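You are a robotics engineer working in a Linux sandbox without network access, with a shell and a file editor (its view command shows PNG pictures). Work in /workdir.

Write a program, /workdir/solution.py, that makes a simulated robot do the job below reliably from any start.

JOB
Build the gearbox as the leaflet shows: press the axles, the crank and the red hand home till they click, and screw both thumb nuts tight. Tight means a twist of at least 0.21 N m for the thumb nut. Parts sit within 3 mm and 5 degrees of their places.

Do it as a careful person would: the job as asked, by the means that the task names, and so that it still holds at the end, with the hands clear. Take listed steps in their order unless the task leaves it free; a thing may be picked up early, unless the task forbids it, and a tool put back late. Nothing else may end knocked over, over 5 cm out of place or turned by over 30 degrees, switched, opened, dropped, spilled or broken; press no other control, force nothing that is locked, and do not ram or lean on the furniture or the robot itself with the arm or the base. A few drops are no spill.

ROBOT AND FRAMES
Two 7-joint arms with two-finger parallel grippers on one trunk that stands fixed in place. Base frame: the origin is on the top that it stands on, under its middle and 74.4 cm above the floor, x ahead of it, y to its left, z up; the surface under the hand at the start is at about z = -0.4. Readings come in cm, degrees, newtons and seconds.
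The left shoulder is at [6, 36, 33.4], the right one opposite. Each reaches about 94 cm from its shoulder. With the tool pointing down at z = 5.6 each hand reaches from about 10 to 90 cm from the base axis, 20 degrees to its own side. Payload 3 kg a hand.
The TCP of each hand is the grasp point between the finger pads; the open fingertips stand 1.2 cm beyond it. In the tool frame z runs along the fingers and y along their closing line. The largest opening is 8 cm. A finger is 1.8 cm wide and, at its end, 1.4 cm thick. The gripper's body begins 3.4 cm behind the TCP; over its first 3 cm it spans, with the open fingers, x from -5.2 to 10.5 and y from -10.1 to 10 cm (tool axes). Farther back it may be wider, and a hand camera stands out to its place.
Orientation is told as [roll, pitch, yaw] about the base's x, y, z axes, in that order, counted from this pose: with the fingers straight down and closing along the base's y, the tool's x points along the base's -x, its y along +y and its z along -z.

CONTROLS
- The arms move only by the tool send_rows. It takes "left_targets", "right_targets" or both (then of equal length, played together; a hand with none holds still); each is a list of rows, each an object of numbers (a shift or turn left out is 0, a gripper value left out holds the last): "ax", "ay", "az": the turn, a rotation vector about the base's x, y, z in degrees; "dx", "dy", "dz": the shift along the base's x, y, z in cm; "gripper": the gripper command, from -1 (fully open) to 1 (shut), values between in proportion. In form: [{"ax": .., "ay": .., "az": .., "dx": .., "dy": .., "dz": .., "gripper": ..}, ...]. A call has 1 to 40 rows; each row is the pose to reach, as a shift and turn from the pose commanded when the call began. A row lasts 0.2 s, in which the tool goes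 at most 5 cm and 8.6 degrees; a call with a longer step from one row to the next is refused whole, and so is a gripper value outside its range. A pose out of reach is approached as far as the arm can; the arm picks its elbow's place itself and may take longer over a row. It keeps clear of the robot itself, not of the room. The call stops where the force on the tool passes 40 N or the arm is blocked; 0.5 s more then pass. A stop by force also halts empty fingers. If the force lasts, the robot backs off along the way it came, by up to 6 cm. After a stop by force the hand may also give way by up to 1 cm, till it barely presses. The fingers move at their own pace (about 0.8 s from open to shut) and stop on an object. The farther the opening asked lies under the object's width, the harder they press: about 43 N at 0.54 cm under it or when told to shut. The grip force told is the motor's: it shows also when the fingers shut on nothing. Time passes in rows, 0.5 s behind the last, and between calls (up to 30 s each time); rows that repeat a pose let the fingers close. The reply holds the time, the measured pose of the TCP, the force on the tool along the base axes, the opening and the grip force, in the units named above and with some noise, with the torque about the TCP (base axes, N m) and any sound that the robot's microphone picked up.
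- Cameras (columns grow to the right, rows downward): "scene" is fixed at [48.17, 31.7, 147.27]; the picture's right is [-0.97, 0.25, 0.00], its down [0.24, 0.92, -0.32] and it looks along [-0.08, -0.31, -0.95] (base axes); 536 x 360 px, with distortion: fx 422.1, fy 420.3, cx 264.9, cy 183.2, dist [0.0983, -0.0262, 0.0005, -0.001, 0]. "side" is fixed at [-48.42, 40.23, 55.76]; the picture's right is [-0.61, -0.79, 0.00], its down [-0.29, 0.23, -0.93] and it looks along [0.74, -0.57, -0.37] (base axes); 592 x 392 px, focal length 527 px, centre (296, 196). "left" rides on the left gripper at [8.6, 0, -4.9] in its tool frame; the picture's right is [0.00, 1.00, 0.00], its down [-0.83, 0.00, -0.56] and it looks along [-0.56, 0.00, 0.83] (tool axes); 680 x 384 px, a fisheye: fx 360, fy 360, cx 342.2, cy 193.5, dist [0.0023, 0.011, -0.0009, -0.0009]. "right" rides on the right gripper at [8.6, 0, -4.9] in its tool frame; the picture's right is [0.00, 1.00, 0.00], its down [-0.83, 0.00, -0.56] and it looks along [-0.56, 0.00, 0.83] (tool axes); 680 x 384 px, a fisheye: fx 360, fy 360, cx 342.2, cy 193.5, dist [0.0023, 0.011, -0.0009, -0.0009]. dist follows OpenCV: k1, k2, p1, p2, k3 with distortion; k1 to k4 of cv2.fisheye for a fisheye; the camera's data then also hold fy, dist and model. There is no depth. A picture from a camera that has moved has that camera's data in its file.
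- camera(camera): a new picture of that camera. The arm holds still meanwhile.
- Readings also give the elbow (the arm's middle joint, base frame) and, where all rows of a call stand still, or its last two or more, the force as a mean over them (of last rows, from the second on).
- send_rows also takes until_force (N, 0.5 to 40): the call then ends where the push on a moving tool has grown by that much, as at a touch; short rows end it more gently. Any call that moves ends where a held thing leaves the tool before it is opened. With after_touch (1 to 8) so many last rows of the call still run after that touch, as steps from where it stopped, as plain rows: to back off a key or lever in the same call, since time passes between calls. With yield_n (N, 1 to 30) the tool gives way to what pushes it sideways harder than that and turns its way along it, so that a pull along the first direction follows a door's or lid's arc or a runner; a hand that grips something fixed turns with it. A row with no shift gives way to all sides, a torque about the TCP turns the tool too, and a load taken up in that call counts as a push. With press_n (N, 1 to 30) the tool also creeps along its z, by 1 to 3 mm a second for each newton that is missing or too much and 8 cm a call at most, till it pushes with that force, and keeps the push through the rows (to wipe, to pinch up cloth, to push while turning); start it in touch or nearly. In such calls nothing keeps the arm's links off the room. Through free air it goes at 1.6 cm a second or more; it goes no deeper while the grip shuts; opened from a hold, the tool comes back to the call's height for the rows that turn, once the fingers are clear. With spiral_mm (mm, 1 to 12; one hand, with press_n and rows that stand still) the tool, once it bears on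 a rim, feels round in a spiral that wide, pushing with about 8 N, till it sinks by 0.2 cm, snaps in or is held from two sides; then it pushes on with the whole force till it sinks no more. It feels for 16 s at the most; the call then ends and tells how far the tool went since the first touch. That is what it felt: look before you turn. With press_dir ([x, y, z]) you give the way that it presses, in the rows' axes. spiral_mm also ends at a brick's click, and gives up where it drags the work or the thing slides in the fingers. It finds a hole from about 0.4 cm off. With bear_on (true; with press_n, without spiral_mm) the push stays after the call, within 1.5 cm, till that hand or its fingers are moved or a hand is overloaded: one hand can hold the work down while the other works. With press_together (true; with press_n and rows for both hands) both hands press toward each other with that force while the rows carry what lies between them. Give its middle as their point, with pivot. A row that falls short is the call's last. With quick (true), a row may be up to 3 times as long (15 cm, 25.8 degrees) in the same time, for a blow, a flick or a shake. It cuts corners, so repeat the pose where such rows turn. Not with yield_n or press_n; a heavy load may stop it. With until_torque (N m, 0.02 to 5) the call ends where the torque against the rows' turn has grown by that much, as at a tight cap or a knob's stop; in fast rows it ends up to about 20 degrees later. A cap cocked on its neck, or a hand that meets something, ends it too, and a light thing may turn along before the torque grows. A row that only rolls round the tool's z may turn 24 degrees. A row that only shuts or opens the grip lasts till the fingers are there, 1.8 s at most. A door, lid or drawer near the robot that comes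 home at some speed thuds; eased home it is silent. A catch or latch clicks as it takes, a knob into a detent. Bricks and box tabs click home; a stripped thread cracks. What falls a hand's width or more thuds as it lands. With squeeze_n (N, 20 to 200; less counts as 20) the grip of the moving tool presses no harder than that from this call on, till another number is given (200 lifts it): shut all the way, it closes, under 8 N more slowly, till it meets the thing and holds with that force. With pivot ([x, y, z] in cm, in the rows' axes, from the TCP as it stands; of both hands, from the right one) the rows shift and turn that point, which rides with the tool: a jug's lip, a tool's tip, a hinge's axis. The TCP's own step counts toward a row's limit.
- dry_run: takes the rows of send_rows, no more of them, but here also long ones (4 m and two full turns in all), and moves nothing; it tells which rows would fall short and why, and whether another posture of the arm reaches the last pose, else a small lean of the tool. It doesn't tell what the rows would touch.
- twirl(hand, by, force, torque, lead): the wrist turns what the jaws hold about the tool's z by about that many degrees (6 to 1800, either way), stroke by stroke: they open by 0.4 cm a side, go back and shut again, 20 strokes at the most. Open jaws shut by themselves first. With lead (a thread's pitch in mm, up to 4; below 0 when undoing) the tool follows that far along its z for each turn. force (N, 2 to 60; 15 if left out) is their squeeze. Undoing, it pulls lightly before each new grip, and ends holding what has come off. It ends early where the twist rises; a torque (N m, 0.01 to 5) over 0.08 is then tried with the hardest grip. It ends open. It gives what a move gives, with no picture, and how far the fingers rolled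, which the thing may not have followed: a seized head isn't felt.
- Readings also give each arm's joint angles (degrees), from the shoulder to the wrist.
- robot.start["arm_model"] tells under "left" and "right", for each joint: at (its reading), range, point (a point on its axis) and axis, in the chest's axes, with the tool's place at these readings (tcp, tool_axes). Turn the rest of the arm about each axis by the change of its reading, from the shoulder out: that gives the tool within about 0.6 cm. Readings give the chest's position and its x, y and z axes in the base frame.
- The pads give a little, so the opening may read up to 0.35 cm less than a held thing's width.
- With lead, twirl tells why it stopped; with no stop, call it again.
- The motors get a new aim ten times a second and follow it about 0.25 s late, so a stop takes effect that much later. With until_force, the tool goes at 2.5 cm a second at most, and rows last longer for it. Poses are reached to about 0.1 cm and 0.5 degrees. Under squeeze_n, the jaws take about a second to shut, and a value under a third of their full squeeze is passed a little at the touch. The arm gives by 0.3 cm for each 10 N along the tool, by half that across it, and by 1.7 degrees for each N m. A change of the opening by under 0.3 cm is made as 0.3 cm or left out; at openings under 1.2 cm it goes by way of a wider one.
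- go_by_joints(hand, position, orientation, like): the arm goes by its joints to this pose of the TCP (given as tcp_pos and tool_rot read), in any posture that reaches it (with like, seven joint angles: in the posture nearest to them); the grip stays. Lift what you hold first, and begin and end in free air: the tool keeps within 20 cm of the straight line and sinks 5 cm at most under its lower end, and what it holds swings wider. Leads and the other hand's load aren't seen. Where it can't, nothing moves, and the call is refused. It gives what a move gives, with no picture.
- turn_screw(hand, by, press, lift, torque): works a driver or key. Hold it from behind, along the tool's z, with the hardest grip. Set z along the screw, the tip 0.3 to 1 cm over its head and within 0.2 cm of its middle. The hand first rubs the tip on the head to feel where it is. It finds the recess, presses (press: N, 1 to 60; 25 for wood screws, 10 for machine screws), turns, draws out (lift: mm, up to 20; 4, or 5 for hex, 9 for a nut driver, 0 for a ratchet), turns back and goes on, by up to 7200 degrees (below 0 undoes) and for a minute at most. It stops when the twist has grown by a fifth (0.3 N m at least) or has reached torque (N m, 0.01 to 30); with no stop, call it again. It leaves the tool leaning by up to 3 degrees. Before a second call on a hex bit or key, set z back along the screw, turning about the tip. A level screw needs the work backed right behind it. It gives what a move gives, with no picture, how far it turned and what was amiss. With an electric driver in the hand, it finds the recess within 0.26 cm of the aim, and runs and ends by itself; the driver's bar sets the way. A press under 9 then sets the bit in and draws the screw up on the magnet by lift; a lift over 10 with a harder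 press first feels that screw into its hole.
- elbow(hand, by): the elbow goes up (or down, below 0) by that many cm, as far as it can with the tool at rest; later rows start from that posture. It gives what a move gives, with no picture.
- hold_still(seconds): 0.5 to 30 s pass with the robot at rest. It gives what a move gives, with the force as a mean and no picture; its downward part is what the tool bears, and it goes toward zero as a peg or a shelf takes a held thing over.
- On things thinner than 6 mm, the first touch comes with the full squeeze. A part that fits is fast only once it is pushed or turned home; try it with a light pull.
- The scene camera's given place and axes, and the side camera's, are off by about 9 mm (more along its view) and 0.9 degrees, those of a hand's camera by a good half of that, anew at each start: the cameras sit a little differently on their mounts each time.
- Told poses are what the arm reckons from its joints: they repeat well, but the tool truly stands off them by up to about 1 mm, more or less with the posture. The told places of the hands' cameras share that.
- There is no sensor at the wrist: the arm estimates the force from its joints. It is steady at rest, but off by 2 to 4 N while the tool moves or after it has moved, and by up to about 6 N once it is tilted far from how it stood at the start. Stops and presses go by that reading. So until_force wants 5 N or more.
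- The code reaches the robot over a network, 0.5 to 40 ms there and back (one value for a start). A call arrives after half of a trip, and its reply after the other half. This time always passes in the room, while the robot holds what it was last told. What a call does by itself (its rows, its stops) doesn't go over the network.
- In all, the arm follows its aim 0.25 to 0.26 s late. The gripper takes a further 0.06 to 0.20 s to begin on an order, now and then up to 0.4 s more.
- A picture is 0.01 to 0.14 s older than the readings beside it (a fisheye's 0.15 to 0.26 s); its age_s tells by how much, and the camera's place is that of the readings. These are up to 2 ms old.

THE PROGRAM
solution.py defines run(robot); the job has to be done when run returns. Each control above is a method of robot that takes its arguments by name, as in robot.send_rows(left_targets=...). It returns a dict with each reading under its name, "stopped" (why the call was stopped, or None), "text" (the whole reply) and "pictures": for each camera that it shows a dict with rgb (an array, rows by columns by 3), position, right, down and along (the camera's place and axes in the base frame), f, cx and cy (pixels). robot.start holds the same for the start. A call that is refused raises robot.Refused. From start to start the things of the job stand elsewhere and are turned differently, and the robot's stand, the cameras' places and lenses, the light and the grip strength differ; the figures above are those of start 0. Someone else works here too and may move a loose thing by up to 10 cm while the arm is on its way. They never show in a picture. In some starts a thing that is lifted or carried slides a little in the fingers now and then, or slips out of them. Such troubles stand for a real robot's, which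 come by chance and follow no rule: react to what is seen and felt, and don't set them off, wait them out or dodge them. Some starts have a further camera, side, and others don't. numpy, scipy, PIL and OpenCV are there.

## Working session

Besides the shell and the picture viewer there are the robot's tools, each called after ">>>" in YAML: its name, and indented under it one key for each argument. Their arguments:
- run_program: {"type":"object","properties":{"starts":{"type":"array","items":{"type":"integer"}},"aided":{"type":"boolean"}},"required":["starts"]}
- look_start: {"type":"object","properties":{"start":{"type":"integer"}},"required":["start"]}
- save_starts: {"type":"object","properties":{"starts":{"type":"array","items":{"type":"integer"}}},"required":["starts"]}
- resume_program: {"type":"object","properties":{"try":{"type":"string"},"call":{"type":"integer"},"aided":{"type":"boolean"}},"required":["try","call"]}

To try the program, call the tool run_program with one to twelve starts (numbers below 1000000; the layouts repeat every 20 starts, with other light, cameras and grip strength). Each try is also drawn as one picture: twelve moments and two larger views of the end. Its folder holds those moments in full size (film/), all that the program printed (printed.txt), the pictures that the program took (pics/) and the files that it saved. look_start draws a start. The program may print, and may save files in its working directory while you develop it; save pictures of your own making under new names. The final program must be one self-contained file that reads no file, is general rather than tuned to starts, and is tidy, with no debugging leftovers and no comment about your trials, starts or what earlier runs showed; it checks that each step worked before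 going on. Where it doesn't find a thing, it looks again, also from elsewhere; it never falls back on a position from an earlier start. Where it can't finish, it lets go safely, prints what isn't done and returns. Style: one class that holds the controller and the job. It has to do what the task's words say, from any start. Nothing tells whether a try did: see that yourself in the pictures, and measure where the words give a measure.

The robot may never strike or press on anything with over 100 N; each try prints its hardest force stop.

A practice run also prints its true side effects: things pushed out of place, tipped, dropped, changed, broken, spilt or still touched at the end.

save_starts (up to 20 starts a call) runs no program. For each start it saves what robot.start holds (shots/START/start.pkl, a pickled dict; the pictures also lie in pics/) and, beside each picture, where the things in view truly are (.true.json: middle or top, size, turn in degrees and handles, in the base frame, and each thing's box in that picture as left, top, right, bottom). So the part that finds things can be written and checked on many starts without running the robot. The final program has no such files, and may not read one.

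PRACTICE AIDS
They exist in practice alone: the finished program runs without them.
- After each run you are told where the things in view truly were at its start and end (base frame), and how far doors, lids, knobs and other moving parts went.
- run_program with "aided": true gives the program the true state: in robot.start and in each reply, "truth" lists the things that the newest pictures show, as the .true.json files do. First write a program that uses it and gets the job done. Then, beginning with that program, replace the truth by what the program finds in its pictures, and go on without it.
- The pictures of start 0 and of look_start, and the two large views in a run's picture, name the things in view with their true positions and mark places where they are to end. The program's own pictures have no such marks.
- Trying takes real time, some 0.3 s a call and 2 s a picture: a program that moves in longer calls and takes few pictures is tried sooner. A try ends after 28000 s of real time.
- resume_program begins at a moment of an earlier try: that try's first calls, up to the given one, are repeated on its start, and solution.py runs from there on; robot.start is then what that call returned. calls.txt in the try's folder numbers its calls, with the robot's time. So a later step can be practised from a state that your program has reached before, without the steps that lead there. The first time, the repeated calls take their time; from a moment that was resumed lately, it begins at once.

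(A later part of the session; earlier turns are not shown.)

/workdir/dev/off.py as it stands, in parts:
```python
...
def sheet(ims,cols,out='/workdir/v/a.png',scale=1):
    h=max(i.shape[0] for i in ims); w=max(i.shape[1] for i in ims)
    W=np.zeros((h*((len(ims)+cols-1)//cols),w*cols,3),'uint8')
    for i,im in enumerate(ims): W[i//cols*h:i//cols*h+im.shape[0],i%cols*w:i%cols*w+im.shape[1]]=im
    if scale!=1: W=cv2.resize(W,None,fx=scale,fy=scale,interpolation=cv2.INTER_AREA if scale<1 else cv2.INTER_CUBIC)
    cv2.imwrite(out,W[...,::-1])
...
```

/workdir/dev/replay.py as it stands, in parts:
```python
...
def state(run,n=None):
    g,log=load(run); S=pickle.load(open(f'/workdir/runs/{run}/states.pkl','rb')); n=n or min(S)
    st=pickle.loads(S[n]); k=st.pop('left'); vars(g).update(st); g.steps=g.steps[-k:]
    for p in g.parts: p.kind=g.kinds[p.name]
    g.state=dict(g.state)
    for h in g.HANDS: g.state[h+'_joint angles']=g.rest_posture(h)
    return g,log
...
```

View /workdir/v/a.png

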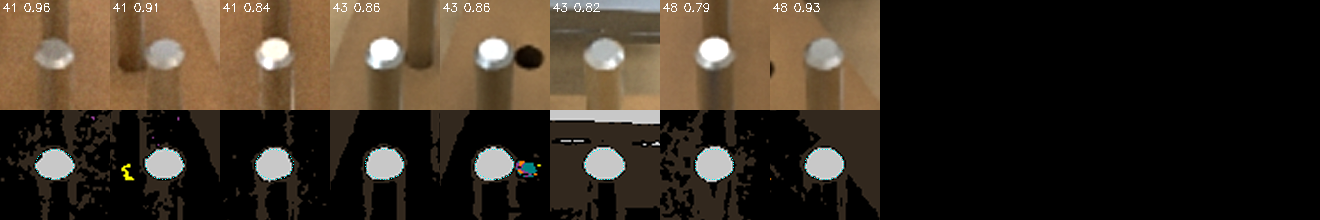

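```bash
cd /workdir && p(){ awk -v a=$2 -v b=$3 '{n=substr($1,2)+0} $1~/^#/ && n>=a && n<=b' runs/029_start$1/printed.txt | tr -s ' ' | cut -c1-170; }; p 41 111 124; echo; p 41 138 143; echo; p 41 216 219; grep -n "pick axle" runs/029_start41/printed.txt | head -1; grep -c look runs/029_start41/printed.txt; echo 48; grep -E "REFUSED|pick axle|Setback" runs/029_start48/printed.txt; p 48 77 86; echo 57; p 57 170 173; grep -E "^part (base|holder)" runs/029_start57/printed.txt
```

```text
 #111 look
 #112 l send [ 9.27 9.65 15.83] [ -0.1 -20.1 80.2] F [-2.3 0.1 2.7] Tz 0.06 op 2.58 0.0 
 #113 l go_b [35.24 28.81 14.37] [ -4.5 -8.9 -178.2] F [-2.5 0.1 -0.7] Tz 0.02 op 2.58 0.1 
 #114 l go_b [24.44 63.68 13.6 ] [ 0. 0. -77.1] F [-1.6 -0.7 -0.5] Tz 0.18 op 2.58 0.0 
 #116 look ([24.5, 63.7, 4.2], -167.0, 0, [0.5, 8.0])
 #117 l send [24.4 63.69 9.6 ] [ 0.1 -0.1 -77.1] F [-3.1 1.4 0.6] Tz 0.16 op 2.58 0.2 
 #118 l send {'until_force': 12} [24.43 63.68 6.63] [ 0. -0.2 -77.1] F [-0.7 1.1 0.9] Tz 0.24 op 2.58 0.0 
 #119 l send {'squeeze_n': 200} [24.43 63.68 6.64] [ 0. -0.1 -77.1] F [-0.6 1.2 1.1] Tz 0.24 op 0.8 35.4 
 #121 look ([24.5, 63.7, 4.2], -167.0, 0, [0.5, 8.0])
 #122 l send [24.43 63.68 9.61] [ 0. -0.1 -77.1] F [-0.8 0.8 -1.7] Tz -0.1 op 0.8 34.8 
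 #123 l send [24.43 63.64 13.64] [ 0. -0.2 -77.1] F [-0.4 1.3 -0.3] Tz -0.1 op 0.8 34.9 
 #124 l send [24.44 63.64 13.63] [ 0. -0.2 -77.1] F [-0.5 1.3 0. ] Tz -0.1 op 2.3 0.0 

 #138 look ([23.6, 67.6, 4.2], -167.0, 0, [0.5, 8.0])
 #139 l send [23.54 67.56 9.61] [ -0.1 0.1 -91.8] F [-1. 1. 1.1] Tz 0.08 op 2.6 0.1 
 #140 l send {'until_force': 12} [23.58 67.6 6.6 ] [ -0.1 0.1 -91.9] F [-1. 1.2 -0.9] Tz 0.18 op 2.6 0.1 
 #141 l send {'squeeze_n': 200} [23.58 67.6 6.61] [ -0.1 0.1 -91.8] F [-1.1 1.3 -0.7] Tz 0.18 op 0.78 34.8 
 #143 look ([23.6, 67.6, 4.2], -167.0, 0, [0.5, 8.0])

 #216 look ([15.4, 3.8, 1.5], -176.0, 0, [-0.1, 3.1])
 #217 l send [15.39 3.77 5.66] [ -0.1 0.1 -131.3] F [-2. 0.7 -1.8] Tz -0.14 op 1.73 35.5 
 #218 l send [15.34 3.75 9.74] [ -0.1 0.1 -131.3] F [-2.2 1.5 2.1] Tz 0.01 op 1.73 35.0 
 #219 l go_b [27.25 6.51 11.62] [ -4.4 6.3 -70.4] F [-2.1 1.9 -2. ] Tz 0.05 op 0.0 26.7 the held thing left the tool 
80:  pick axle left [24.47 63.7   0.46] cost 0.15 [ -56.  -12.    0.  168.    0.   24. -133.]
97
48
  pick axle left [28.13 55.69 -0.13] cost 2.99 [-162.   46.  101.  169.  -69.   49. -119.]
    #79 REFUSED go_by_joints it found no way there; nothing moved
Setback: the arm did not get there
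  pick axle left [29.01 51.79 -0.13] cost 3.22 [-159.   49.  103.  172.  -70.   51.  -82.]
    #82 REFUSED go_by_joints it found no way there; nothing moved
Setback: the arm did not get there
  pick axle left [30.76 43.98 -0.13] cost 3.32 [-93.  19.  87. 153. 142. -31. -50.]
    #96 REFUSED go_by_joints it found no way there; nothing moved
  pick axle left [29.89 47.89 -0.13] cost 3.55 [  45.   17.  -82.  151. -146.  -31.    6.]
    #124 REFUSED go_by_joints it found no way there; nothing moved
 #77 l send [37.66 18.95 15.99] [ -0.2 0.1 151.7] F [ 1.6 -0.6 -2.7] Tz 0.12 op 2.58 0.0 
 #78 l go_b [37.04 38.73 8.34] [ -14.8 -15.8 -168.8] F [-1.5 -2.6 0.1] Tz -0.01 op 2.58 0.0 
 #79 l go_b [36.3 55.65 13.58] [ -14.9 -3.4 -130.1] F [-0.7 -0.8 -0.1] Tz -0.09 op 2.58 0.0 
 #79 REFUSED go_by_joints it found no way there; nothing moved
 #80 l send [28.79 55.85 12.73] [ -1.9 -1.4 -123.2] F [ 1.1 -0.1 0.2] Tz 0.11 op 2.58 0.0 {'left hand out of reach, approached as far as the arm can': "row 30 (row 30: th
 #81 l send [28.79 55.86 12.73] [ -1.9 -1.4 -123.2] F [ 1.3 -0.2 0.2] Tz 0.1 op 5.98 0.0 
 #82 l send [28.79 55.86 12.72] [ -1.9 -1.4 -123.2] F [ 1.1 -0.1 0.2] Tz 0.1 op 2.58 0.1 
 #82 REFUSED go_by_joints it found no way there; nothing moved
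 #83 l send [28.79 55.77 12.7 ] [ -1.9 -1.4 -123.2] F [ 1.1 0.2 -1.1] Tz 0.19 op 2.58 0.2 {'left hand out of reach, approached as far as the arm can': "row 3 (row 3: the 
 #84 l send [28.78 55.76 12.77] [ -1.9 -1.4 -122.7] F [-0.1 0.1 -2.4] Tz 0.18 op 5.98 0.0 
 #85 l send [28.78 55.76 12.77] [ -1.9 -1.4 -122.7] F [-0.2 0.2 -2.5] Tz 0.17 op 2.58 0.0 
 #86 l go_b [30.76 43.96 13.05] [ 0.1 -0.2 102.5] F [ 0.9 0.5 -0.8] Tz 0.19 op 2.58 0.0 
57
 #170 r send [ 54.4 -18.76 4.31] [ 0.1 0. 40.4] F [1.4 0.2 0.4] Tz -0.07 op 1.72 26.0 
 #171 r send [ 54.41 -18.82 8.31] [ 0.1 0. 40.4] F [0.7 0.5 0.6] Tz -0.18 op 1.72 26.2 
 #172 r go_b [ 55.93 -18.43 12.12] [ 0.1 43.2 30.3] F [ 2.1 -0.2 -0.4] Tz -0.02 op 1.72 25.7 the arm was blocked {'the right wrist leant on something, up to 11 N': ''}
 #173 r send [ 55.95 -18.37 12.17] [ 0. 43.1 30.4] F [ 2.6 0.2 -1.8] Tz -0.01 op 6.02 0.1 {'heard': 'thud'}
part base [29.6  10.88 -0.05] 0.98
part holder [22.38 41.09 -0.11] 0.9
```

```bash
cd /workdir/dev && python3 - <<'E'
from replay import *
import re
ims=[]
for s in (41,43,48):
    g,log=state(f'029_start{s}')
    for n,name in re.findall(r'DROP (\d+) ([a-z ]+)',open(f'../runs/029_start{s}/printed.txt').read()):
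        if name.strip()=='axle' and not(s==41 and int(n)<150):
            for l in [l for l in log if l['n']>int(n)][:2]:
                im=np.array(Image.open(l['file']).convert('RGB'))[::-1,::-1][60:,130:550]; im=np.clip(im*(110/im.mean()),0,255).astype('uint8'); im=cv2.resize(im,None,fx=.75,fy=.75,interpolation=cv2.INTER_AREA)
                cv2.putText(im,f"{s} {l['n']}",(2,12),0,.45,(255,255,255)); ims.append(im)
sheet(ims,4)
E
```

```text
(no output)
```

View /workdir/v/a.png

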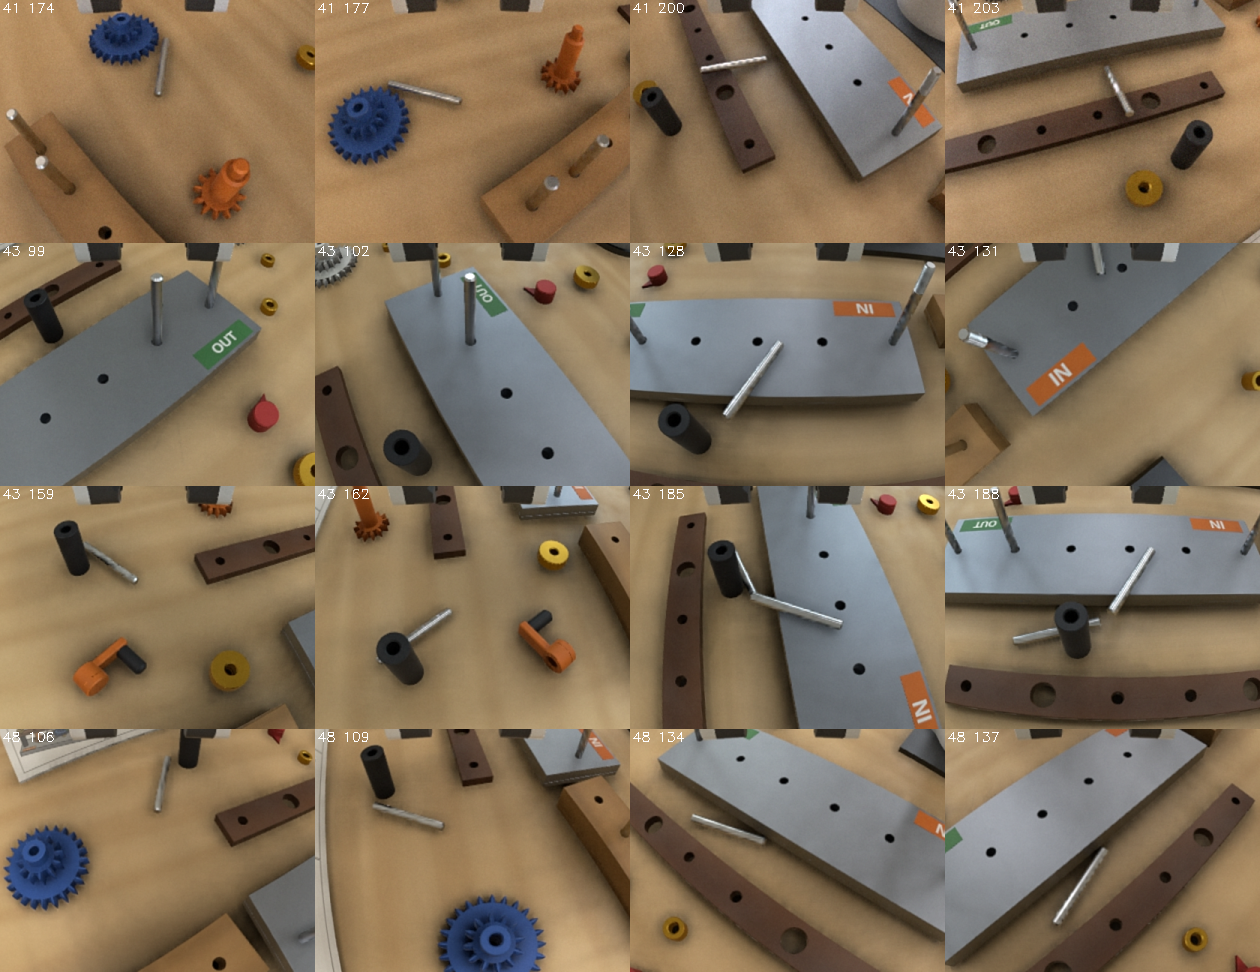

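```bash
cd /workdir && ls && wc -l src/*.py dev/*.py && cat src/10_head.py src/15_things.py src/16_init.py src/18_kinds.py
```

```text
data
dev
mk.sh
pics
runs
shots
solution.py
src
start0
v
    52 src/10_head.py
    27 src/15_things.py
    37 src/16_init.py
    52 src/18_kinds.py
    70 src/20_see.py
   108 src/22_fit.py
   144 src/24_find.py
   343 src/30_kin.py
   138 src/40_survey.py
   228 src/50_handle.py
     0 dev/aid.py
    35 dev/base.py
    52 dev/collect.py
     4 dev/ed.py
    21 dev/fresh.py
    28 dev/geo.py
    65 dev/kin.py
    15 dev/mont.py
    82 dev/off.py
     0 dev/patch.py
    31 dev/replay.py
    10 dev/seq.py
    32 dev/t_find.py
    21 dev/t_id.py
    39 dev/t_iou.py
    35 dev/t_plan.py
    20 dev/t_plan2.py
    79 dev/tail.py
    20 dev/why.py
  1788 total
"""Builds the gearbox of the leaflet with two arms and their hand cameras.

Lengths are in cm, angles in degrees and forces in N. Places are in the robot's base frame,
and a pose is a 4 x 4 matrix.
"""
from itertools import islice, product
from types import SimpleNamespace

import cv2
import numpy as np
from scipy.optimize import least_squares, minimize
from scipy.sparse.csgraph import dijkstra
from scipy.spatial import ConvexHull
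from scipy.spatial.transform import Rotation


class GearboxBuilder:
    """The controller (kinematics, collision checks, moves, vision) and the assembly job."""

    # ------------------------------------------------------------------ the robot
    HANDS = ("left", "right")
    SIDE = {"left": 1, "right": -1}
    DOWN = np.diag([-1.0, 1.0, -1.0, 1.0])
    # Modified Denavit-Hartenberg rows: length, sine of the twist, offset.
    LINKS = ((0, 0, 0), (0, -1, 0), (0, 1, 31.6), (8.25, 1, 0), (-8.25, -1, 38.4), (0, 1, 0), (8.8, 1, 0))
    TOOL_LENGTH = 20.7
    JOINT_SIGN = {"left": np.array([-1, 1, -1, -1, -1, -1, -1]), "right": np.array([1, 1, 1, -1, 1, -1, 1])}
    JOINT_ZERO = np.array([0, 0, 0, 0, 0, 180, 0])
    # Balls that cover an arm: link, centre in the link's frame, radius.
    ARM = np.array([
        (0, -1, 0, -28.4, 9.5), (0, -7, 0, -29, 9), (1, 0, -7.5, 0, 6), (1, 0, -3, -6, 5.5), (1, 0, 0, -12, 6),
        (1, 0, 0, -18, 7.5), (2, 0, 0, 0, 6), (2, 0, 0, 7.5, 6), (2, 0, -7, 3, 6), (2, 0, -12, 0, 6),
        (2, 0, -17, 0, 6), (3, 0, 0, -10, 6), (3, 0, 0, -6, 5), (3, 8, 6, 0, 5.5), (3, 8, 0, 0, 5.5),
        (4, -8, 9.5, 0, 6), (4, 0, 0, 6, 5.5), (4, -8, 6, 0, 5.5), (4, -8.25, 16.4, 0, 6), (5, 0, 7.5, 0, 5.5),
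        (5, 0, 4, -17, 4), (6, 0, 0, 0, 5), (6, 8.8, -1, 0, 4.8), (6, 8.8, 3.5, 0, 5.2), (7, 0, 0, 7, 4.8)])
    # Balls that cover the gripper's body and its camera, in the tool frame.
    PALM = np.array(
        [(0, y, -5.7, 2.3) for y in range(-8, 9, 2)] + [(0, y, -9.5, 3.0) for y in (-7.4, -3.7, 0, 3.7, 7.4)]
        + [(x, y, -4.4, 1.0) for x in (-1, 1) for y in (-9.2, 9.2)]
        + [(0, -6.5, -13, 2.8), (0, 6.5, -13, 2.8), (9.3, 0, -6.0, 2.3), (5.5, 0, -7.5, 1.5), (-4.0, 0, -7.2, 2.4)])
    MAST = np.array(
        [(0, 0, 1, 6.2), (0, 0, 5, 6.0)] + [(x, y, 11.2, 2.2) for x in (3.5, 6.8) for y in (-1.5, 1.5)]
        + [(-4.5, 0, 11.5, 3.5), (-9.5, 0, 12, 4.5)] + [(-0.21 * z, 0, 12 + z, 3.0) for z in range(0, 90, 4)])
    # Corners of a generous hull round one finger, from its pad outward.
    FINGER = np.array([(x, y, z) for x in (-1.4, 1.4) for y, z in ((-0.2, 1.6), (1.9, 1.6), (-0.2, -3.4), (3.6, -3.4))])
    # The corner of each open finger that faces the camera, and the middle of the pads along the tool.
    TIPS = {"neutral": [np.array([(0.87, 4.05 * side, 0.93), (0.87, 5.45 * side, 0.93), (0.87, 5.45 * side, -0.55)])
                        for side in (1, -1)]}
    CAMERA = (8.6, 0, -4.9)
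    PAD = 0.35
    GIVE = 0.03
    MOST_STRAIN = 4.0

    # ------------------------------------------------------------------ the things
    # A colour is where all its rows are positive. A row weighs log(R/G), log(G/B) and log brightness,
    # each taken relative to the table's wood, and adds a constant.
    COLOURS = {
        "any": ((0, 0, 0, 1),),
        "wood": ((1, 0, 0, .06), (-1, 0, 0, .06), (0, 1, 0, .1), (0, -1, 0, .1)),
        "beech": ((1, .2, 0, -.052), (-1, 0, 0, .2), (-1, .6, 0, .075), (0, -1, -.15, .27)),
        "grey": ((-.5, -.85, 0, -.17), (0, 1, 0, .55), (1, -.6, 0, .2), (-1, .6, 0, .09), (0, 0, .3, .3)),
        "neutral": ((-.5, -.85, 0, -.1), (0, 1, 0, .55)),
        "steel": ((-.5, -.85, 0, -.14), (0, 1, 0, .55)),
        "blue": ((0, -1, 0, -.5),),
        "green": ((-1, .6, 0, -.3),),
        "orange": ((1, -.17, 0, -.22), (-.4, 1, 0, .2), (.6, .5, .1, -.15)),
        "red": ((1, -.6, 0, -.48), (.4, -1, 0, -.2)),
        "brass": ((0, 1, .15, -.27), (-1, .17, 0, .2), (1, 0, 0, .2)),
        "brown": ((1, -.6, 0, -.085), (-1, .6, 0, .35), (0, 0, -.3, -.04), (-1, 0, 0, .36)),
        "black": ((0, -.3, -.3, -.35), (1, -.6, 0, .2), (-1, .6, 0, .12), (0, 1, 0, .6), (0, -1, 0, .3))}
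    FOOT_PLATE = 0.2
    PLATE = 2.0
    HOLES = (-8.175, -2.725, 2.725, 8.175)
    STUDS = (-14.48, 14.48)
    STUD_TOP = 10.8
    # The map of the table has cells of 1 cm and reaches this far each way from the robot.
    MAP = 130
    # The leaflet leans back from its lower edge by at least this slope, and is no higher than this.
    LEAN, LEAFLET_TOP = 0.4, 28.5
    # The leaflet's steps: the part, its place along the base, the height of its foot over the table
    # where it meets its hole or pin and where it is home, and how it goes on.
    STEPS = (
        [("axle", x, 2.0, 0.8, "press") for x in HOLES]
        + [(f"{size} collar", x, 8.1, 2.0, "slide") for size, x in zip(("short", "short", "medium", "tall"), HOLES)]
        + [("pinion", HOLES[0], 8.1, 3.0, "slide"), ("white gear", HOLES[1], 8.1, 3.0, "mesh"),
           ("blue gear", HOLES[2], 8.1, 4.1, "mesh"), ("green gear", HOLES[3], 8.1, 5.2, "mesh")]
        + [("sleeve", x, 10.8, 2.0, "slide") for x in STUDS]
        + [("bridge", 0.0, 10.8, 7.35, "slide"), ("ring", HOLES[3], 10.5, 8.35, "slide")]
        + [("nut", x, 10.8, 8.35, "screw") for x in STUDS]
        + [("crank", HOLES[0], 9.9, 8.6, "press"), ("red hand", HOLES[3], 10.5, 9.25, "press")])

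    class Setback(Exception):
        """A try at a step did not work out."""

    def __init__(self, robot):
        self.robot, self.state = robot, robot.start
        self.random = np.random.default_rng(0)
        model = robot.start["arm_model"]
        self.shoulder = {hand: np.add(robot.start["chest position"], model[hand]["point"][0]) for hand in self.HANDS}
        self.limits = {hand: np.array(model[hand]["range"]) for hand in self.HANDS}
        self.seating = {hand: np.eye(4) for hand in self.HANDS}
        self.aim = {hand: self.tool(hand) for hand in self.HANDS}
        self.barred = {hand: [] for hand in self.HANDS}
        self.tints = {hand: [] for hand in self.HANDS}
        self.kinds = self.catalogue()
        self.parts, self.base = [], None
        self.steps = [SimpleNamespace(name=name, x=x, entry=entry, home=home, how=how)
                      for name, x, entry, home, how in self.STEPS]
        self.table = -0.5
        self.wood = np.zeros((2 * self.MAP, 2 * self.MAP), np.uint8)
        self.margin = np.full(self.wood.shape, -99.0)
        self.free = np.array([(self.shoulder[hand] + 14 * self.toward(angle) - (back, 0, 0))[:2]
                              for hand in self.HANDS for angle in range(0, 360, 45) for back in (0, 20)])
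        self.walls = None
        for hand in self.HANDS:
            self.widen_room(self.robot_balls(hand, self.joints(hand))[:, :2])

    # ================================================================== the kit
    def catalogue(self):
        """Every kind of thing: its coloured solids (z is its axis, 0 its foot) and the ways it can lie."""
        cylinder, box = self.cylinder, self.box

        def kind(count, shape, hold=(0, 0), rests=((0, 0),), falls=(), **traits):
            corners = np.vstack([np.vstack(solids) for solids in shape.values()])
            colour, solids = next(iter(shape.items()))
            cue = np.vstack(solids)

            def resting(pitch, roll=0):
                pose = self.pose(pitch=pitch, roll=roll)
                return self.raised(pose, -self.apply(pose, corners)[:, 2].min() * bool(pitch or roll))

            return SimpleNamespace(**{**dict(
                count=count, shape=shape, grip=hold[0], width=hold[1], corners=corners, colour=colour,
                height=corners[:, 2].max(), length=np.ptp(cue, axis=0).max(),
                rests=[resting(*angles) for angles in rests], falls=[resting(*np.atleast_1d(angles)) for angles in falls],
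                middle=(solids[0].mean(0) + (cue.min(0) + cue.max(0)) / 2) / 2,
                area=ConvexHull(cue, qhull_options="QJ").area / 4,
                turns=1, shifts=(0,), skews=range(-75, 91, 15), mirror=0.0), **traits})

        def turned(colour, *steps):
            return {colour: [cylinder(radius, 0, top) for radius, top in steps]}

        label = box((9.5, 15.5), (-4.7, -2.9), (self.PLATE + 0.04,))
        pointer = np.array([(x, y, z) for x, y in ((0.9, 0.4), (0.9, -0.4), (2.35, 0)) for z in (0, 0.45)])
        bearings = [cylinder(0.97 if 5 < abs(x) < 10 else 0.46, 1, 1, x) for x in self.HOLES + self.STUDS]
        return {
            "base": kind(1, {"green": [label], "orange": [label * (-1, 1, 1)],
                             "grey": [box((-16.5, 16.5), (-5, 5), (self.PLATE,))],
                             "any": [cylinder(0.43, self.PLATE, self.PLATE, x) for x in self.HOLES]}, turns=2),
            "holder": kind(1, {"beech": [box((-8.5, 8.5), (-2.5, 2.5), (0, 3))]}, turns=2),
            "axle": kind(4, turned("steel", (0.39, 7.45)), (5.8, 0.8), falls=(90,), mirror=7.45),
            "short collar": kind(2, turned("brass", (0.9, 1.0)), (1.0, 1.8), falls=(90,)),
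            "medium collar": kind(1, turned("brass", (0.9, 2.1)), (1.5, 1.8), falls=(90,)),
            "tall collar": kind(1, turned("brass", (0.9, 3.2)), (2.5, 1.8), falls=(90,)),
            "pinion": kind(1, turned("orange", (1.85, 1), (0.9, 5.6), (0.5, 6.85)), (4.6, 1.8), falls=(103,)),
            "white gear": kind(1, turned("grey", (3.55, 1), (1.05, 4.3)), (3.4, 2.1), falls=(130,)),
            "blue gear": kind(1, turned("blue", (3.55, 1), (1.05, 3.2)), (3.1, 2.1), falls=(141,)),
            "green gear": kind(1, turned("green", (3.55, 1), (0.9, 4.05), (0.5, 5.3)), (3.1, 1.8), falls=(127,)),
            "sleeve": kind(2, turned("black", (1.1, 5.35)), (4.7, 2.2), falls=(90,)),
            "bridge": kind(1, {"brown": [box((-16.45, 16.45), (-1.58, 1.58), (0, 1))], "any": bearings}, (1.0, 3.2),
                           turns=2, shifts=(0, 3, -3, 6, -6), skews=(0,)),
            "ring": kind(1, turned("brass", (2.5, 0.9)), (1.0, 5.0)),
            "nut": kind(2, {"brass": [cylinder(1.48, 0.5, 1.6), cylinder(0.7, 0, 0.6)]}, (1.2, 3.0), falls=(90, 180)),
            "crank": kind(1, {"orange": [cylinder(1.1, 0, 1.6), box((0, 3.92), (-0.65, 0.65), (0, 0.6))],
                              "black": [cylinder(0.57, 0.6, 2.8, 3.33)]}, (1.1, 2.2), ((6.5, 90), (6.5, -90), (0, 0)),
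                          turns=8, skews=(0, 20, -20)),
            "red hand": kind(1, {"red": [cylinder(1.1, 0, 1.6), pointer]}, (1.1, 2.2),
                             falls=((28, 90), (28, -90), (0, 180)), turns=12, skews=(0, 20, -20))}
```

```bash
cd /workdir && cat src/20_see.py src/22_fit.py
```

```text
    # ================================================================== pictures
    def view(self, hand, picture, tool, opening):
        """A picture with its camera's told pose, and its colours measured against the table's wood."""
        rgb = picture["rgb"]
        told = np.eye(4)
        told[:3] = np.transpose([picture[key] for key in ("right", "down", "along", "position")])
        lens = np.array([[picture["f"], 0, picture["cx"]], [0, picture["fy"], picture["cy"]], [0, 0, 1]])
        view = SimpleNamespace(hand=hand, tool=tool, told=told, lens=lens, dist=np.array(picture["dist"], float),
                               rgb=rgb, masks={},
                               border=np.pad(np.zeros(np.subtract(rgb.shape[:2], 8), np.uint8), 4, constant_values=1))
        view.hidden = view.border.copy()
        for side in (1, -1):
            finger = self.apply(tool, (self.FINGER + (0, opening / 2, 0)) * (1, side, 1))
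            cv2.fillConvexPoly(view.hidden, cv2.convexHull(self.project(view, finger).astype(np.int32)), 1)
        logs = np.log(cv2.GaussianBlur(rgb.astype(np.float32), (0, 0), 0.8) + 4)
        tint = np.dstack([logs[..., :2] - logs[..., 1:], logs.mean(2)])
        view.tint = (tint - self.wood_tint(view, tint)).astype(np.float32)
        return view

    def wood_tint(self, view, tint):
        """How the table looks in a picture: at first its commonest warm colour just ahead of the robot."""
        pixels = np.argwhere(view.hidden[::4, ::4] == 0) * 4
        samples, known = tint[tuple(pixels.T)], self.tints[view.hand]
        if known:
            wood, radii = np.median(known, 0), (0.08, 0.06)
        else:
            wood, radii = np.array([0.21, 0.39, 4.4]), (0.2, 0.14, 0.1, 0.06)
            distance = np.linalg.norm(self.cast(view, pixels[:, ::-1], self.table) - (30, 0, 0), axis=1)
            samples = samples[distance < np.quantile(distance, 0.2)]
        for radius in radii:
            near = np.linalg.norm(samples[:, :2] - wood[:2], axis=1) < radius
            if near.sum() > 100:
                wood = np.median(samples[near], 0)
        known.append(wood)
        return wood

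    def mask(self, view, colour):
        if colour not in view.masks:
            rows = np.array(self.COLOURS[colour], np.float32)
            view.masks[colour] = (rows[:, :3] @ view.tint.reshape(-1, 3).T + rows[:, 3:] > 0).all(0).reshape(
                view.tint.shape[:2]).astype(np.uint8)
        return view.masks[colour]

    def camera(self, view):
        """Where the camera truly was: its told pose, corrected by how it sits on its mount."""
        return view.told @ self.seating[view.hand]

    def project(self, view, points, camera=None):
        camera = self.camera(view) if camera is None else camera
        local = (np.reshape(points, (-1, 3)) - camera[:3, 3]) @ camera[:3, :3]
        off_axis = np.hypot(local[:, 0], local[:, 1]) + 1e-9
        angle = np.minimum(np.arctan2(off_axis, local[:, 2]), 1.6)
        bent = angle * np.polyval(np.r_[view.dist[::-1], 1], angle ** 2)
        return local[:, :2] * (bent / off_axis)[:, None] * view.lens.diagonal()[:2] + view.lens[:2, 2]

    def rays(self, view, pixels):
        flat = cv2.fisheye.undistortPoints(np.reshape(pixels, (-1, 1, 2)).astype(float), view.lens, view.dist)
        rays = np.c_[flat[:, 0], np.ones(len(flat))] @ self.camera(view)[:3, :3].T
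        return rays / np.linalg.norm(rays, axis=1)[:, None]

    def cast(self, view, pixels, height):
        """Where the pixels' rays meet a level plane."""
        eye, rays = self.camera(view)[:3, 3], self.rays(view, pixels)
        return eye + rays * (height - eye[2]) / np.minimum(rays[:, 2:], -1e-3)

    @staticmethod
    def sample(image, pixels):
        """Values of an image at a grid of pixels."""
        return cv2.remap(image, pixels.astype(np.float32), None, cv2.INTER_LINEAR, borderMode=cv2.BORDER_REPLICATE)

    # ================================================================== outlines
    @staticmethod
    def cylinder(radius, low, high, x=0.0, corners=32):
        turn = np.linspace(0, 2 * np.pi, corners, endpoint=False)
        return np.array([(x + radius * np.cos(a), radius * np.sin(a), z) for z in {low, high} for a in turn])

    @staticmethod
    def box(xs, ys, zs):
        return np.array(list(product(xs, ys, zs)), float)

    def outline(self, view, solids, camera):
        """Points on the outline of convex solids as the camera sees them, their pixels and outward normals."""
        eye = camera[:3, 3]
        sights = [(solid - eye) / np.linalg.norm(solid - eye, axis=1)[:, None] for solid in solids]
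        axis = np.vstack(sights).mean(0)
        across = np.linalg.svd(axis[None])[2][1]
        plane = np.array([across, np.cross(axis, across)]) * view.lens[0, 0]
        rings = []
        for solid, sight in zip(solids, sights):
            flat = sight @ plane.T / np.maximum(sight @ axis, 0.02)[:, None]
            order = cv2.convexHull(flat.astype(np.float32), returnPoints=False)[:, 0]
            order = np.r_[order, order[0]]
            rings.append((solid[order], sight[order]))
        points, ahead = [], []
        for corners, sight in rings:
            run = np.r_[0, np.linalg.norm(np.diff(sight, axis=0), axis=1).cumsum()] * view.lens[0, 0]
            stops = np.arange(0.5, run[-1] - 0.2, max(1.5, run[-1] / 240))
            here, onward = (np.transpose([np.interp(at, run, column) for column in corners.T])
                            for at in (stops, stops + 0.2))
            free = np.ones(len(here), bool)
            for _, other in rings:
                if other is not sight:
                    free &= ((here - eye) @ np.cross(other[:-1], other[1:]).T).min(1) < 1e-9
            points.append(here[free])
            ahead.append(onward[free])
        points = np.vstack(points)
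        pixels = self.project(view, points, camera)
        along = self.project(view, np.vstack(ahead), camera) - pixels
        return points, pixels, along[:, ::-1] * (1, -1) / (np.linalg.norm(along, axis=1)[:, None] + 1e-12)

    def in_sight(self, view, pixels):
        height, width = view.hidden.shape
        column, row = np.clip(pixels, 0, (width - 1, height - 1)).astype(int).T
        return view.hidden[row, column] == 0

    def edges(self, view, shape, camera, reach):
        """Looks across a shape's outline, so many pixels each way, for the edge of its colour.

        Returns rows of point (3), normal (2), pixel of the edge (2), its offset and its strength.
        """
        found = [np.zeros((0, 9))]
        steps = np.arange(-reach - 3, reach + 3.1, 0.5)
        for colour, solids in shape.items():
            points, pixels, normals = self.outline(view, solids, camera)
            seen = self.in_sight(view, pixels)
            if not seen.any():
                continue
            points, pixels, normals = points[seen], pixels[seen], normals[seen]
            lines = pixels[:, None] + steps[:, None] * normals[:, None]
            member = self.sample(self.mask(view, colour), lines).cumsum(1, dtype=float) / 6
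            inner, outer = member[:, 6:-6] - member[:, :-12], member[:, 12:] - member[:, 6:-6]
            profile = self.sample(view.rgb, lines).astype(float)
            slope = np.linalg.norm(profile[:, 4:] - profile[:, :-4], axis=2)[:, 4:-4]
            contrast = slope / (np.linalg.norm(profile, axis=2).mean(1, keepdims=True) + 30)
            strength = inner - outer + inner * np.minimum(contrast / 0.2, 1)
            middle = steps[6:-6]
            best = (strength - 0.4 * np.abs(middle) / reach).argmax(1)
            weight = (slope ** 2 + 1) * np.maximum(1 - ((middle - middle[best, None]) / 2.5) ** 2, 0)
            offset = weight @ middle / weight.sum(1)
            found.append(np.c_[points, normals, pixels + offset[:, None] * normals, offset,
                               strength[np.arange(len(best)), best]])
        return np.vstack(found)

    def adjust(self, views, shapes, cameras, spread, reaches):
        """Finds the values for which cameras(values), each in its shape's frame, see the outlines in place."""
        spread = np.array(spread, float)
        values, nudges = np.zeros(len(spread)), np.diag(spread)[spread > 0]
        for reach in reaches:
            matches = [self.edges(*each, reach) for each in zip(views, shapes, cameras(values))]
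            matches = [rows[rows[:, 8] > 0.5] for rows in matches]

            def misses(trial):
                return np.concatenate([((self.project(view, rows[:, :3], camera) - rows[:, 5:7]) * rows[:, 3:5]).sum(1)
                                       for view, camera, rows in zip(views, cameras(trial), matches)])

            miss = misses(values)
            slopes = np.array([(misses(values + nudge / 1000) - miss) * 1000 for nudge in nudges])
            step, so_far = np.zeros(len(nudges)), values[spread > 0] / spread[spread > 0]
            for scale in np.array([1, 0.5, 0.25, 0.25]) * reach:
                weighted = slopes * 0.1 / (1 + ((miss + step @ slopes) / scale) ** 2)
                step = -np.linalg.solve(weighted @ slopes.T + np.eye(len(step)), weighted @ miss + so_far)
            values = values + step @ nudges
        return values

    @staticmethod
    def nudged(pose, by):
        """A pose shifted by the first three values and turned about its own origin by the last three."""
        moved = pose.copy()
        moved[:3, :3] = cv2.Rodrigues(np.radians(by[3:6]))[0] @ pose[:3, :3]
        moved[:3, 3] += by[:3]
        return moved

    def fit(self, views, shape, pose, spread, reaches=(9, 5, 3)):
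        """Moves a shape, by about the given spreads (three shifts, three turns), onto its outline in the views."""
        cameras = np.array([self.camera(view) for view in views])
        return self.nudged(pose, self.adjust(
            views, [shape] * len(views), lambda by: np.linalg.inv(self.nudged(pose, by)) @ cameras, spread, reaches))
```

```bash
cd /workdir && cat src/24_find.py
```

```text
    # ================================================================== finding things
    def shape(self, kind, pose):
        """What shows of a thing: the arms' foot plates hide what stands low in them, and polished sides mirror the table."""
        low = kind.mirror
        if any((np.abs(pose[:3, 3] - shoulder + (3, 0, 0))[:2] < (13, 10)).all() for shoulder in self.shoulder.values()):
            low = np.clip(self.FOOT_PLATE - pose[2, 3], low, kind.height)
        low = (-99, -99, low if pose[2, 2] > 0.9 else 0)
        return {colour: [np.maximum(solid, low) for solid in solids] for colour, solids in kind.shape.items()}

    def agreement(self, view, shape, pose):
        """How well a silhouette covers a patch of its colours, from 0 to 1, or None if little of it is in sight."""
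        corners = self.apply(pose, np.vstack([np.vstack(solids) for solids in shape.values()]))
        middle = (corners.min(0) + corners.max(0)) / 2
        if self.in_sight(view, self.project(view, middle + np.clip(corners - middle, -4, 4))).mean() < 0.6:
            return None
        pixels, camera = self.project(view, corners), np.linalg.inv(pose) @ self.camera(view)
        rim = int(2 + 0.15 * min(*cv2.minAreaRect(pixels.astype(np.float32))[1], 80))
        left, top = np.maximum(pixels.min(0) - rim, 0).astype(int)
        window = np.s_[top:int(pixels[:, 1].max()) + rim, left:int(pixels[:, 0].max()) + rim]
        seen = view.hidden[window] == 0
        covers = {colour: np.zeros(seen.shape, np.uint8) for colour in shape if colour != "any"}
        for colour, cover in covers.items():
            for solid in shape[colour]:
                ring = self.outline(view, [solid], camera)[1]
                cv2.fillPoly(cover, [((ring - (left, top)) * 16).astype(np.int32)], 1, shift=4)
        layers = sum(covers.values())
        beyond = cv2.distanceTransform((layers == 0).astype(np.uint8), cv2.DIST_L2, 3)
        shares = []
        for colour, cover in covers.items():
            mask = (self.mask(view, colour)[window] > 0) & seen
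            inside = (cv2.erode(cover, None) > 0) & seen
            spill = mask[(beyond > 0) & (beyond < rim)].sum() * (not shares)
            if inside.any():
                shares.append(mask[inside].sum() / ((inside & (mask | (layers == 1))).sum() + 2 * spill + 1))
        if "any" in shape:
            rows = self.edges(view, {"any": shape["any"]}, camera, 3)
            shares.append(np.sum(np.clip(rows[:, 8], 0, 1) * (np.abs(rows[:, 7]) < 2)) / (len(rows) + 1))
        return float(np.mean(shares + shares[:1])) if shares else None

    def belief(self, views, kind, pose):
        """How well the better views agree with a thing in a pose; one view alone leaves it in doubt."""
        shares = [self.agreement(view, self.shape(kind, pose), pose) for view in views]
        shares = sorted(share for share in shares if share is not None)
        best = shares[len(shares) // 4:]
        return sum(best) / max(len(best), 1.5)

    def blobs(self, view, kind, rest, support):
        """Place and long direction of each patch that could be a thing resting so on the table or on a block."""
        labels, stats, centres = cv2.connectedComponentsWithStats(self.mask(view, kind.colour) & ~view.hidden)[1:]
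        height = (support[0, -1] if len(support) else self.table) + self.apply(rest, kind.middle)[2]
        places = self.cast(view, np.nan_to_num(centres), height)
        distance = np.linalg.norm(places - self.camera(view)[:3, 3], axis=1)
        size = stats[:, 4] * (distance / view.lens[0, 0]) ** 2 / kind.area
        likely = (stats[:, 4] > 20) & (size > 0.25) & (size < 3.5) & (distance < 70) & self.on_table(places)
        if len(support):
            likely &= self.block_gaps(places * (1, 1, 0), support) < 1.5
        for index in np.flatnonzero(likely[1:]) + 1:
            spots = self.cast(view, cv2.findNonZero((labels == index).astype(np.uint8)), height)
            long_way = np.linalg.svd(spots - spots.mean(0), full_matrices=False)[2][0]
            run = (spots - places[index]) @ long_way
            unseen = (kind.length - np.ptp(run)) / 2
            for slide in (unseen, -unseen) if unseen > 1 else (0,):
                place = places[index] + long_way * ((run.min() + run.max()) / 2 + slide)
                yield distance[index] + 5 * abs(slide), view, place, self.heading(long_way)

    def nearest_views(self, views, place, count):
        seeing = [view for view in views if self.in_sight(view, self.project(view, place))[0]]
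        return sorted(seeing, key=lambda view: np.linalg.norm(view.told[:3, 3] - place))[:count]

    def refit(self, views, kind, pose, reaches, rise=0.0, lean=0.0):
        """A thing's pose fitted to some views; it may also rise and lean by about so much."""
        turn = 20 * (kind.turns > 1 or abs(pose[2, 2]) < 0.999)
        return self.fit(views, self.shape(kind, pose), pose, (1.5, 1.5, rise, lean, lean, turn), reaches)

    def candidates(self, views, name, fallen):
        """Every place where the pictures may show a thing of one kind, with its best pose there."""
        kind, found, blocks = self.kinds[name], [], self.blocks()
        supports = [blocks[:0]] + [block[None] for block in blocks if fallen and block[3:5].min() + block[5] > 1.3]
        for support, rest in product(supports, kind.rests + kind.falls * fallen):
            tried = []
            blobs = (blob for view in views for blob in self.blobs(view, kind, rest, support))
            for _, view, place, long_way in sorted(blobs, key=lambda blob: blob[0]):
                if (sum(self.apart(place, other) < 1.5 for other in tried) > 1 or self.claimed(place, kind, self.parts)
                        or self.claimed(place, kind, [part for part in found if part.belief > 0.88])):
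                    continue
                tried.append(place)
                trials, turns = [], kind.turns if abs(rest[2, 2]) > 0.99 else 8
                for turn in range(turns):
                    pose = self.pose(yaw=long_way + turn * 360 / turns) @ rest
                    pose = self.shifted(pose, place - self.apply(pose, kind.middle))
                    pose = self.refit([view], kind, pose, (14, 7, 4) if kind.area > 5 else (6, 3))
                    trials.append((self.agreement(view, self.shape(kind, pose), pose) or 0, pose))
                near = self.nearest_views(views, place, 6)
                for share, pose in sorted(trials, key=lambda trial: -trial[0])[:1 + turns // 4]:
                    if share > 0.35:
                        pose = self.refit(near, kind, pose, (9, 6, 4), 0.05)
                        found.append(self.part(name, pose, self.belief(near, kind, pose)))
                    if share > 0.35 and fallen:
                        pose = self.refit(near, kind, pose, (20, 14, 9, 6, 4), 1.0, 20)
                        found.append(self.part(name, pose, self.belief(near, kind, pose) - 0.06))
        return found

    def part(self, name, pose, belief):
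        return SimpleNamespace(name=name, kind=self.kinds[name], pose=pose, seat=None, belief=belief)

    def claimed(self, place, kind, parts):
        """Whether one of some parts accounts for a kind's colour at a place."""
        return any(part.kind.colour == kind.colour and self.apart(place, self.middle(part)) < max(part.kind.width / 2, 1.4)
                   for part in parts)

    def middle(self, part):
        return self.apply(self.place_of(part), part.kind.middle)

    # ================================================================== the table
    def chart(self, view):
        """Enters the bare wood that a picture shows into the map of the table."""
        bare = cv2.erode(self.mask(view, "wood"), np.ones((5, 5)))
        pixels = np.argwhere(bare[::3, ::3])[:, ::-1] * 3
        if len(pixels):
            pixels = pixels[self.rays(view, pixels)[:, 2] < -0.45]
        if len(pixels):
            places = self.cast(view, pixels, self.table)
            self.wood[self.cells(places)] = 1
            self.widen_room(places[:, :2])

    def cells(self, places):
        index = np.clip(np.rint(places[..., :2]).astype(int) + self.MAP, 0, 2 * self.MAP - 1)
        return index[..., 0], index[..., 1]

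    def outline_unknown(self):
        """Maps the distance from the wide stretches where no wood was seen; the leaflet stands in one of them."""
        grid = np.dstack(np.mgrid[-self.MAP:self.MAP, -self.MAP:self.MAP])
        covered = (grid @ self.walls[:, :2].T + self.walls[:, 2]).max(-1) < -2
        covered &= cv2.morphologyEx(self.wood, cv2.MORPH_CLOSE, np.ones((3, 3))) == 0
        covered &= (grid[..., 0] > 22) | (np.abs(grid[..., 1]) > 56)
        wide = cv2.distanceTransform(covered.astype(np.uint8), cv2.DIST_L2, 5) > 8
        covered &= cv2.distanceTransform((~wide).astype(np.uint8), cv2.DIST_L2, 5) < 12
        self.margin = (cv2.distanceTransform((~covered).astype(np.uint8), cv2.DIST_L2, 5).clip(0, 99)
                       - cv2.distanceTransform(covered.astype(np.uint8), cv2.DIST_L2, 5))

    def on_table(self, places):
        inside = (places[:, :2] @ self.walls[:, :2].T + self.walls[:, 2]).max(1) < -2
        return inside & (self.margin[self.cells(places)] > 0)
```

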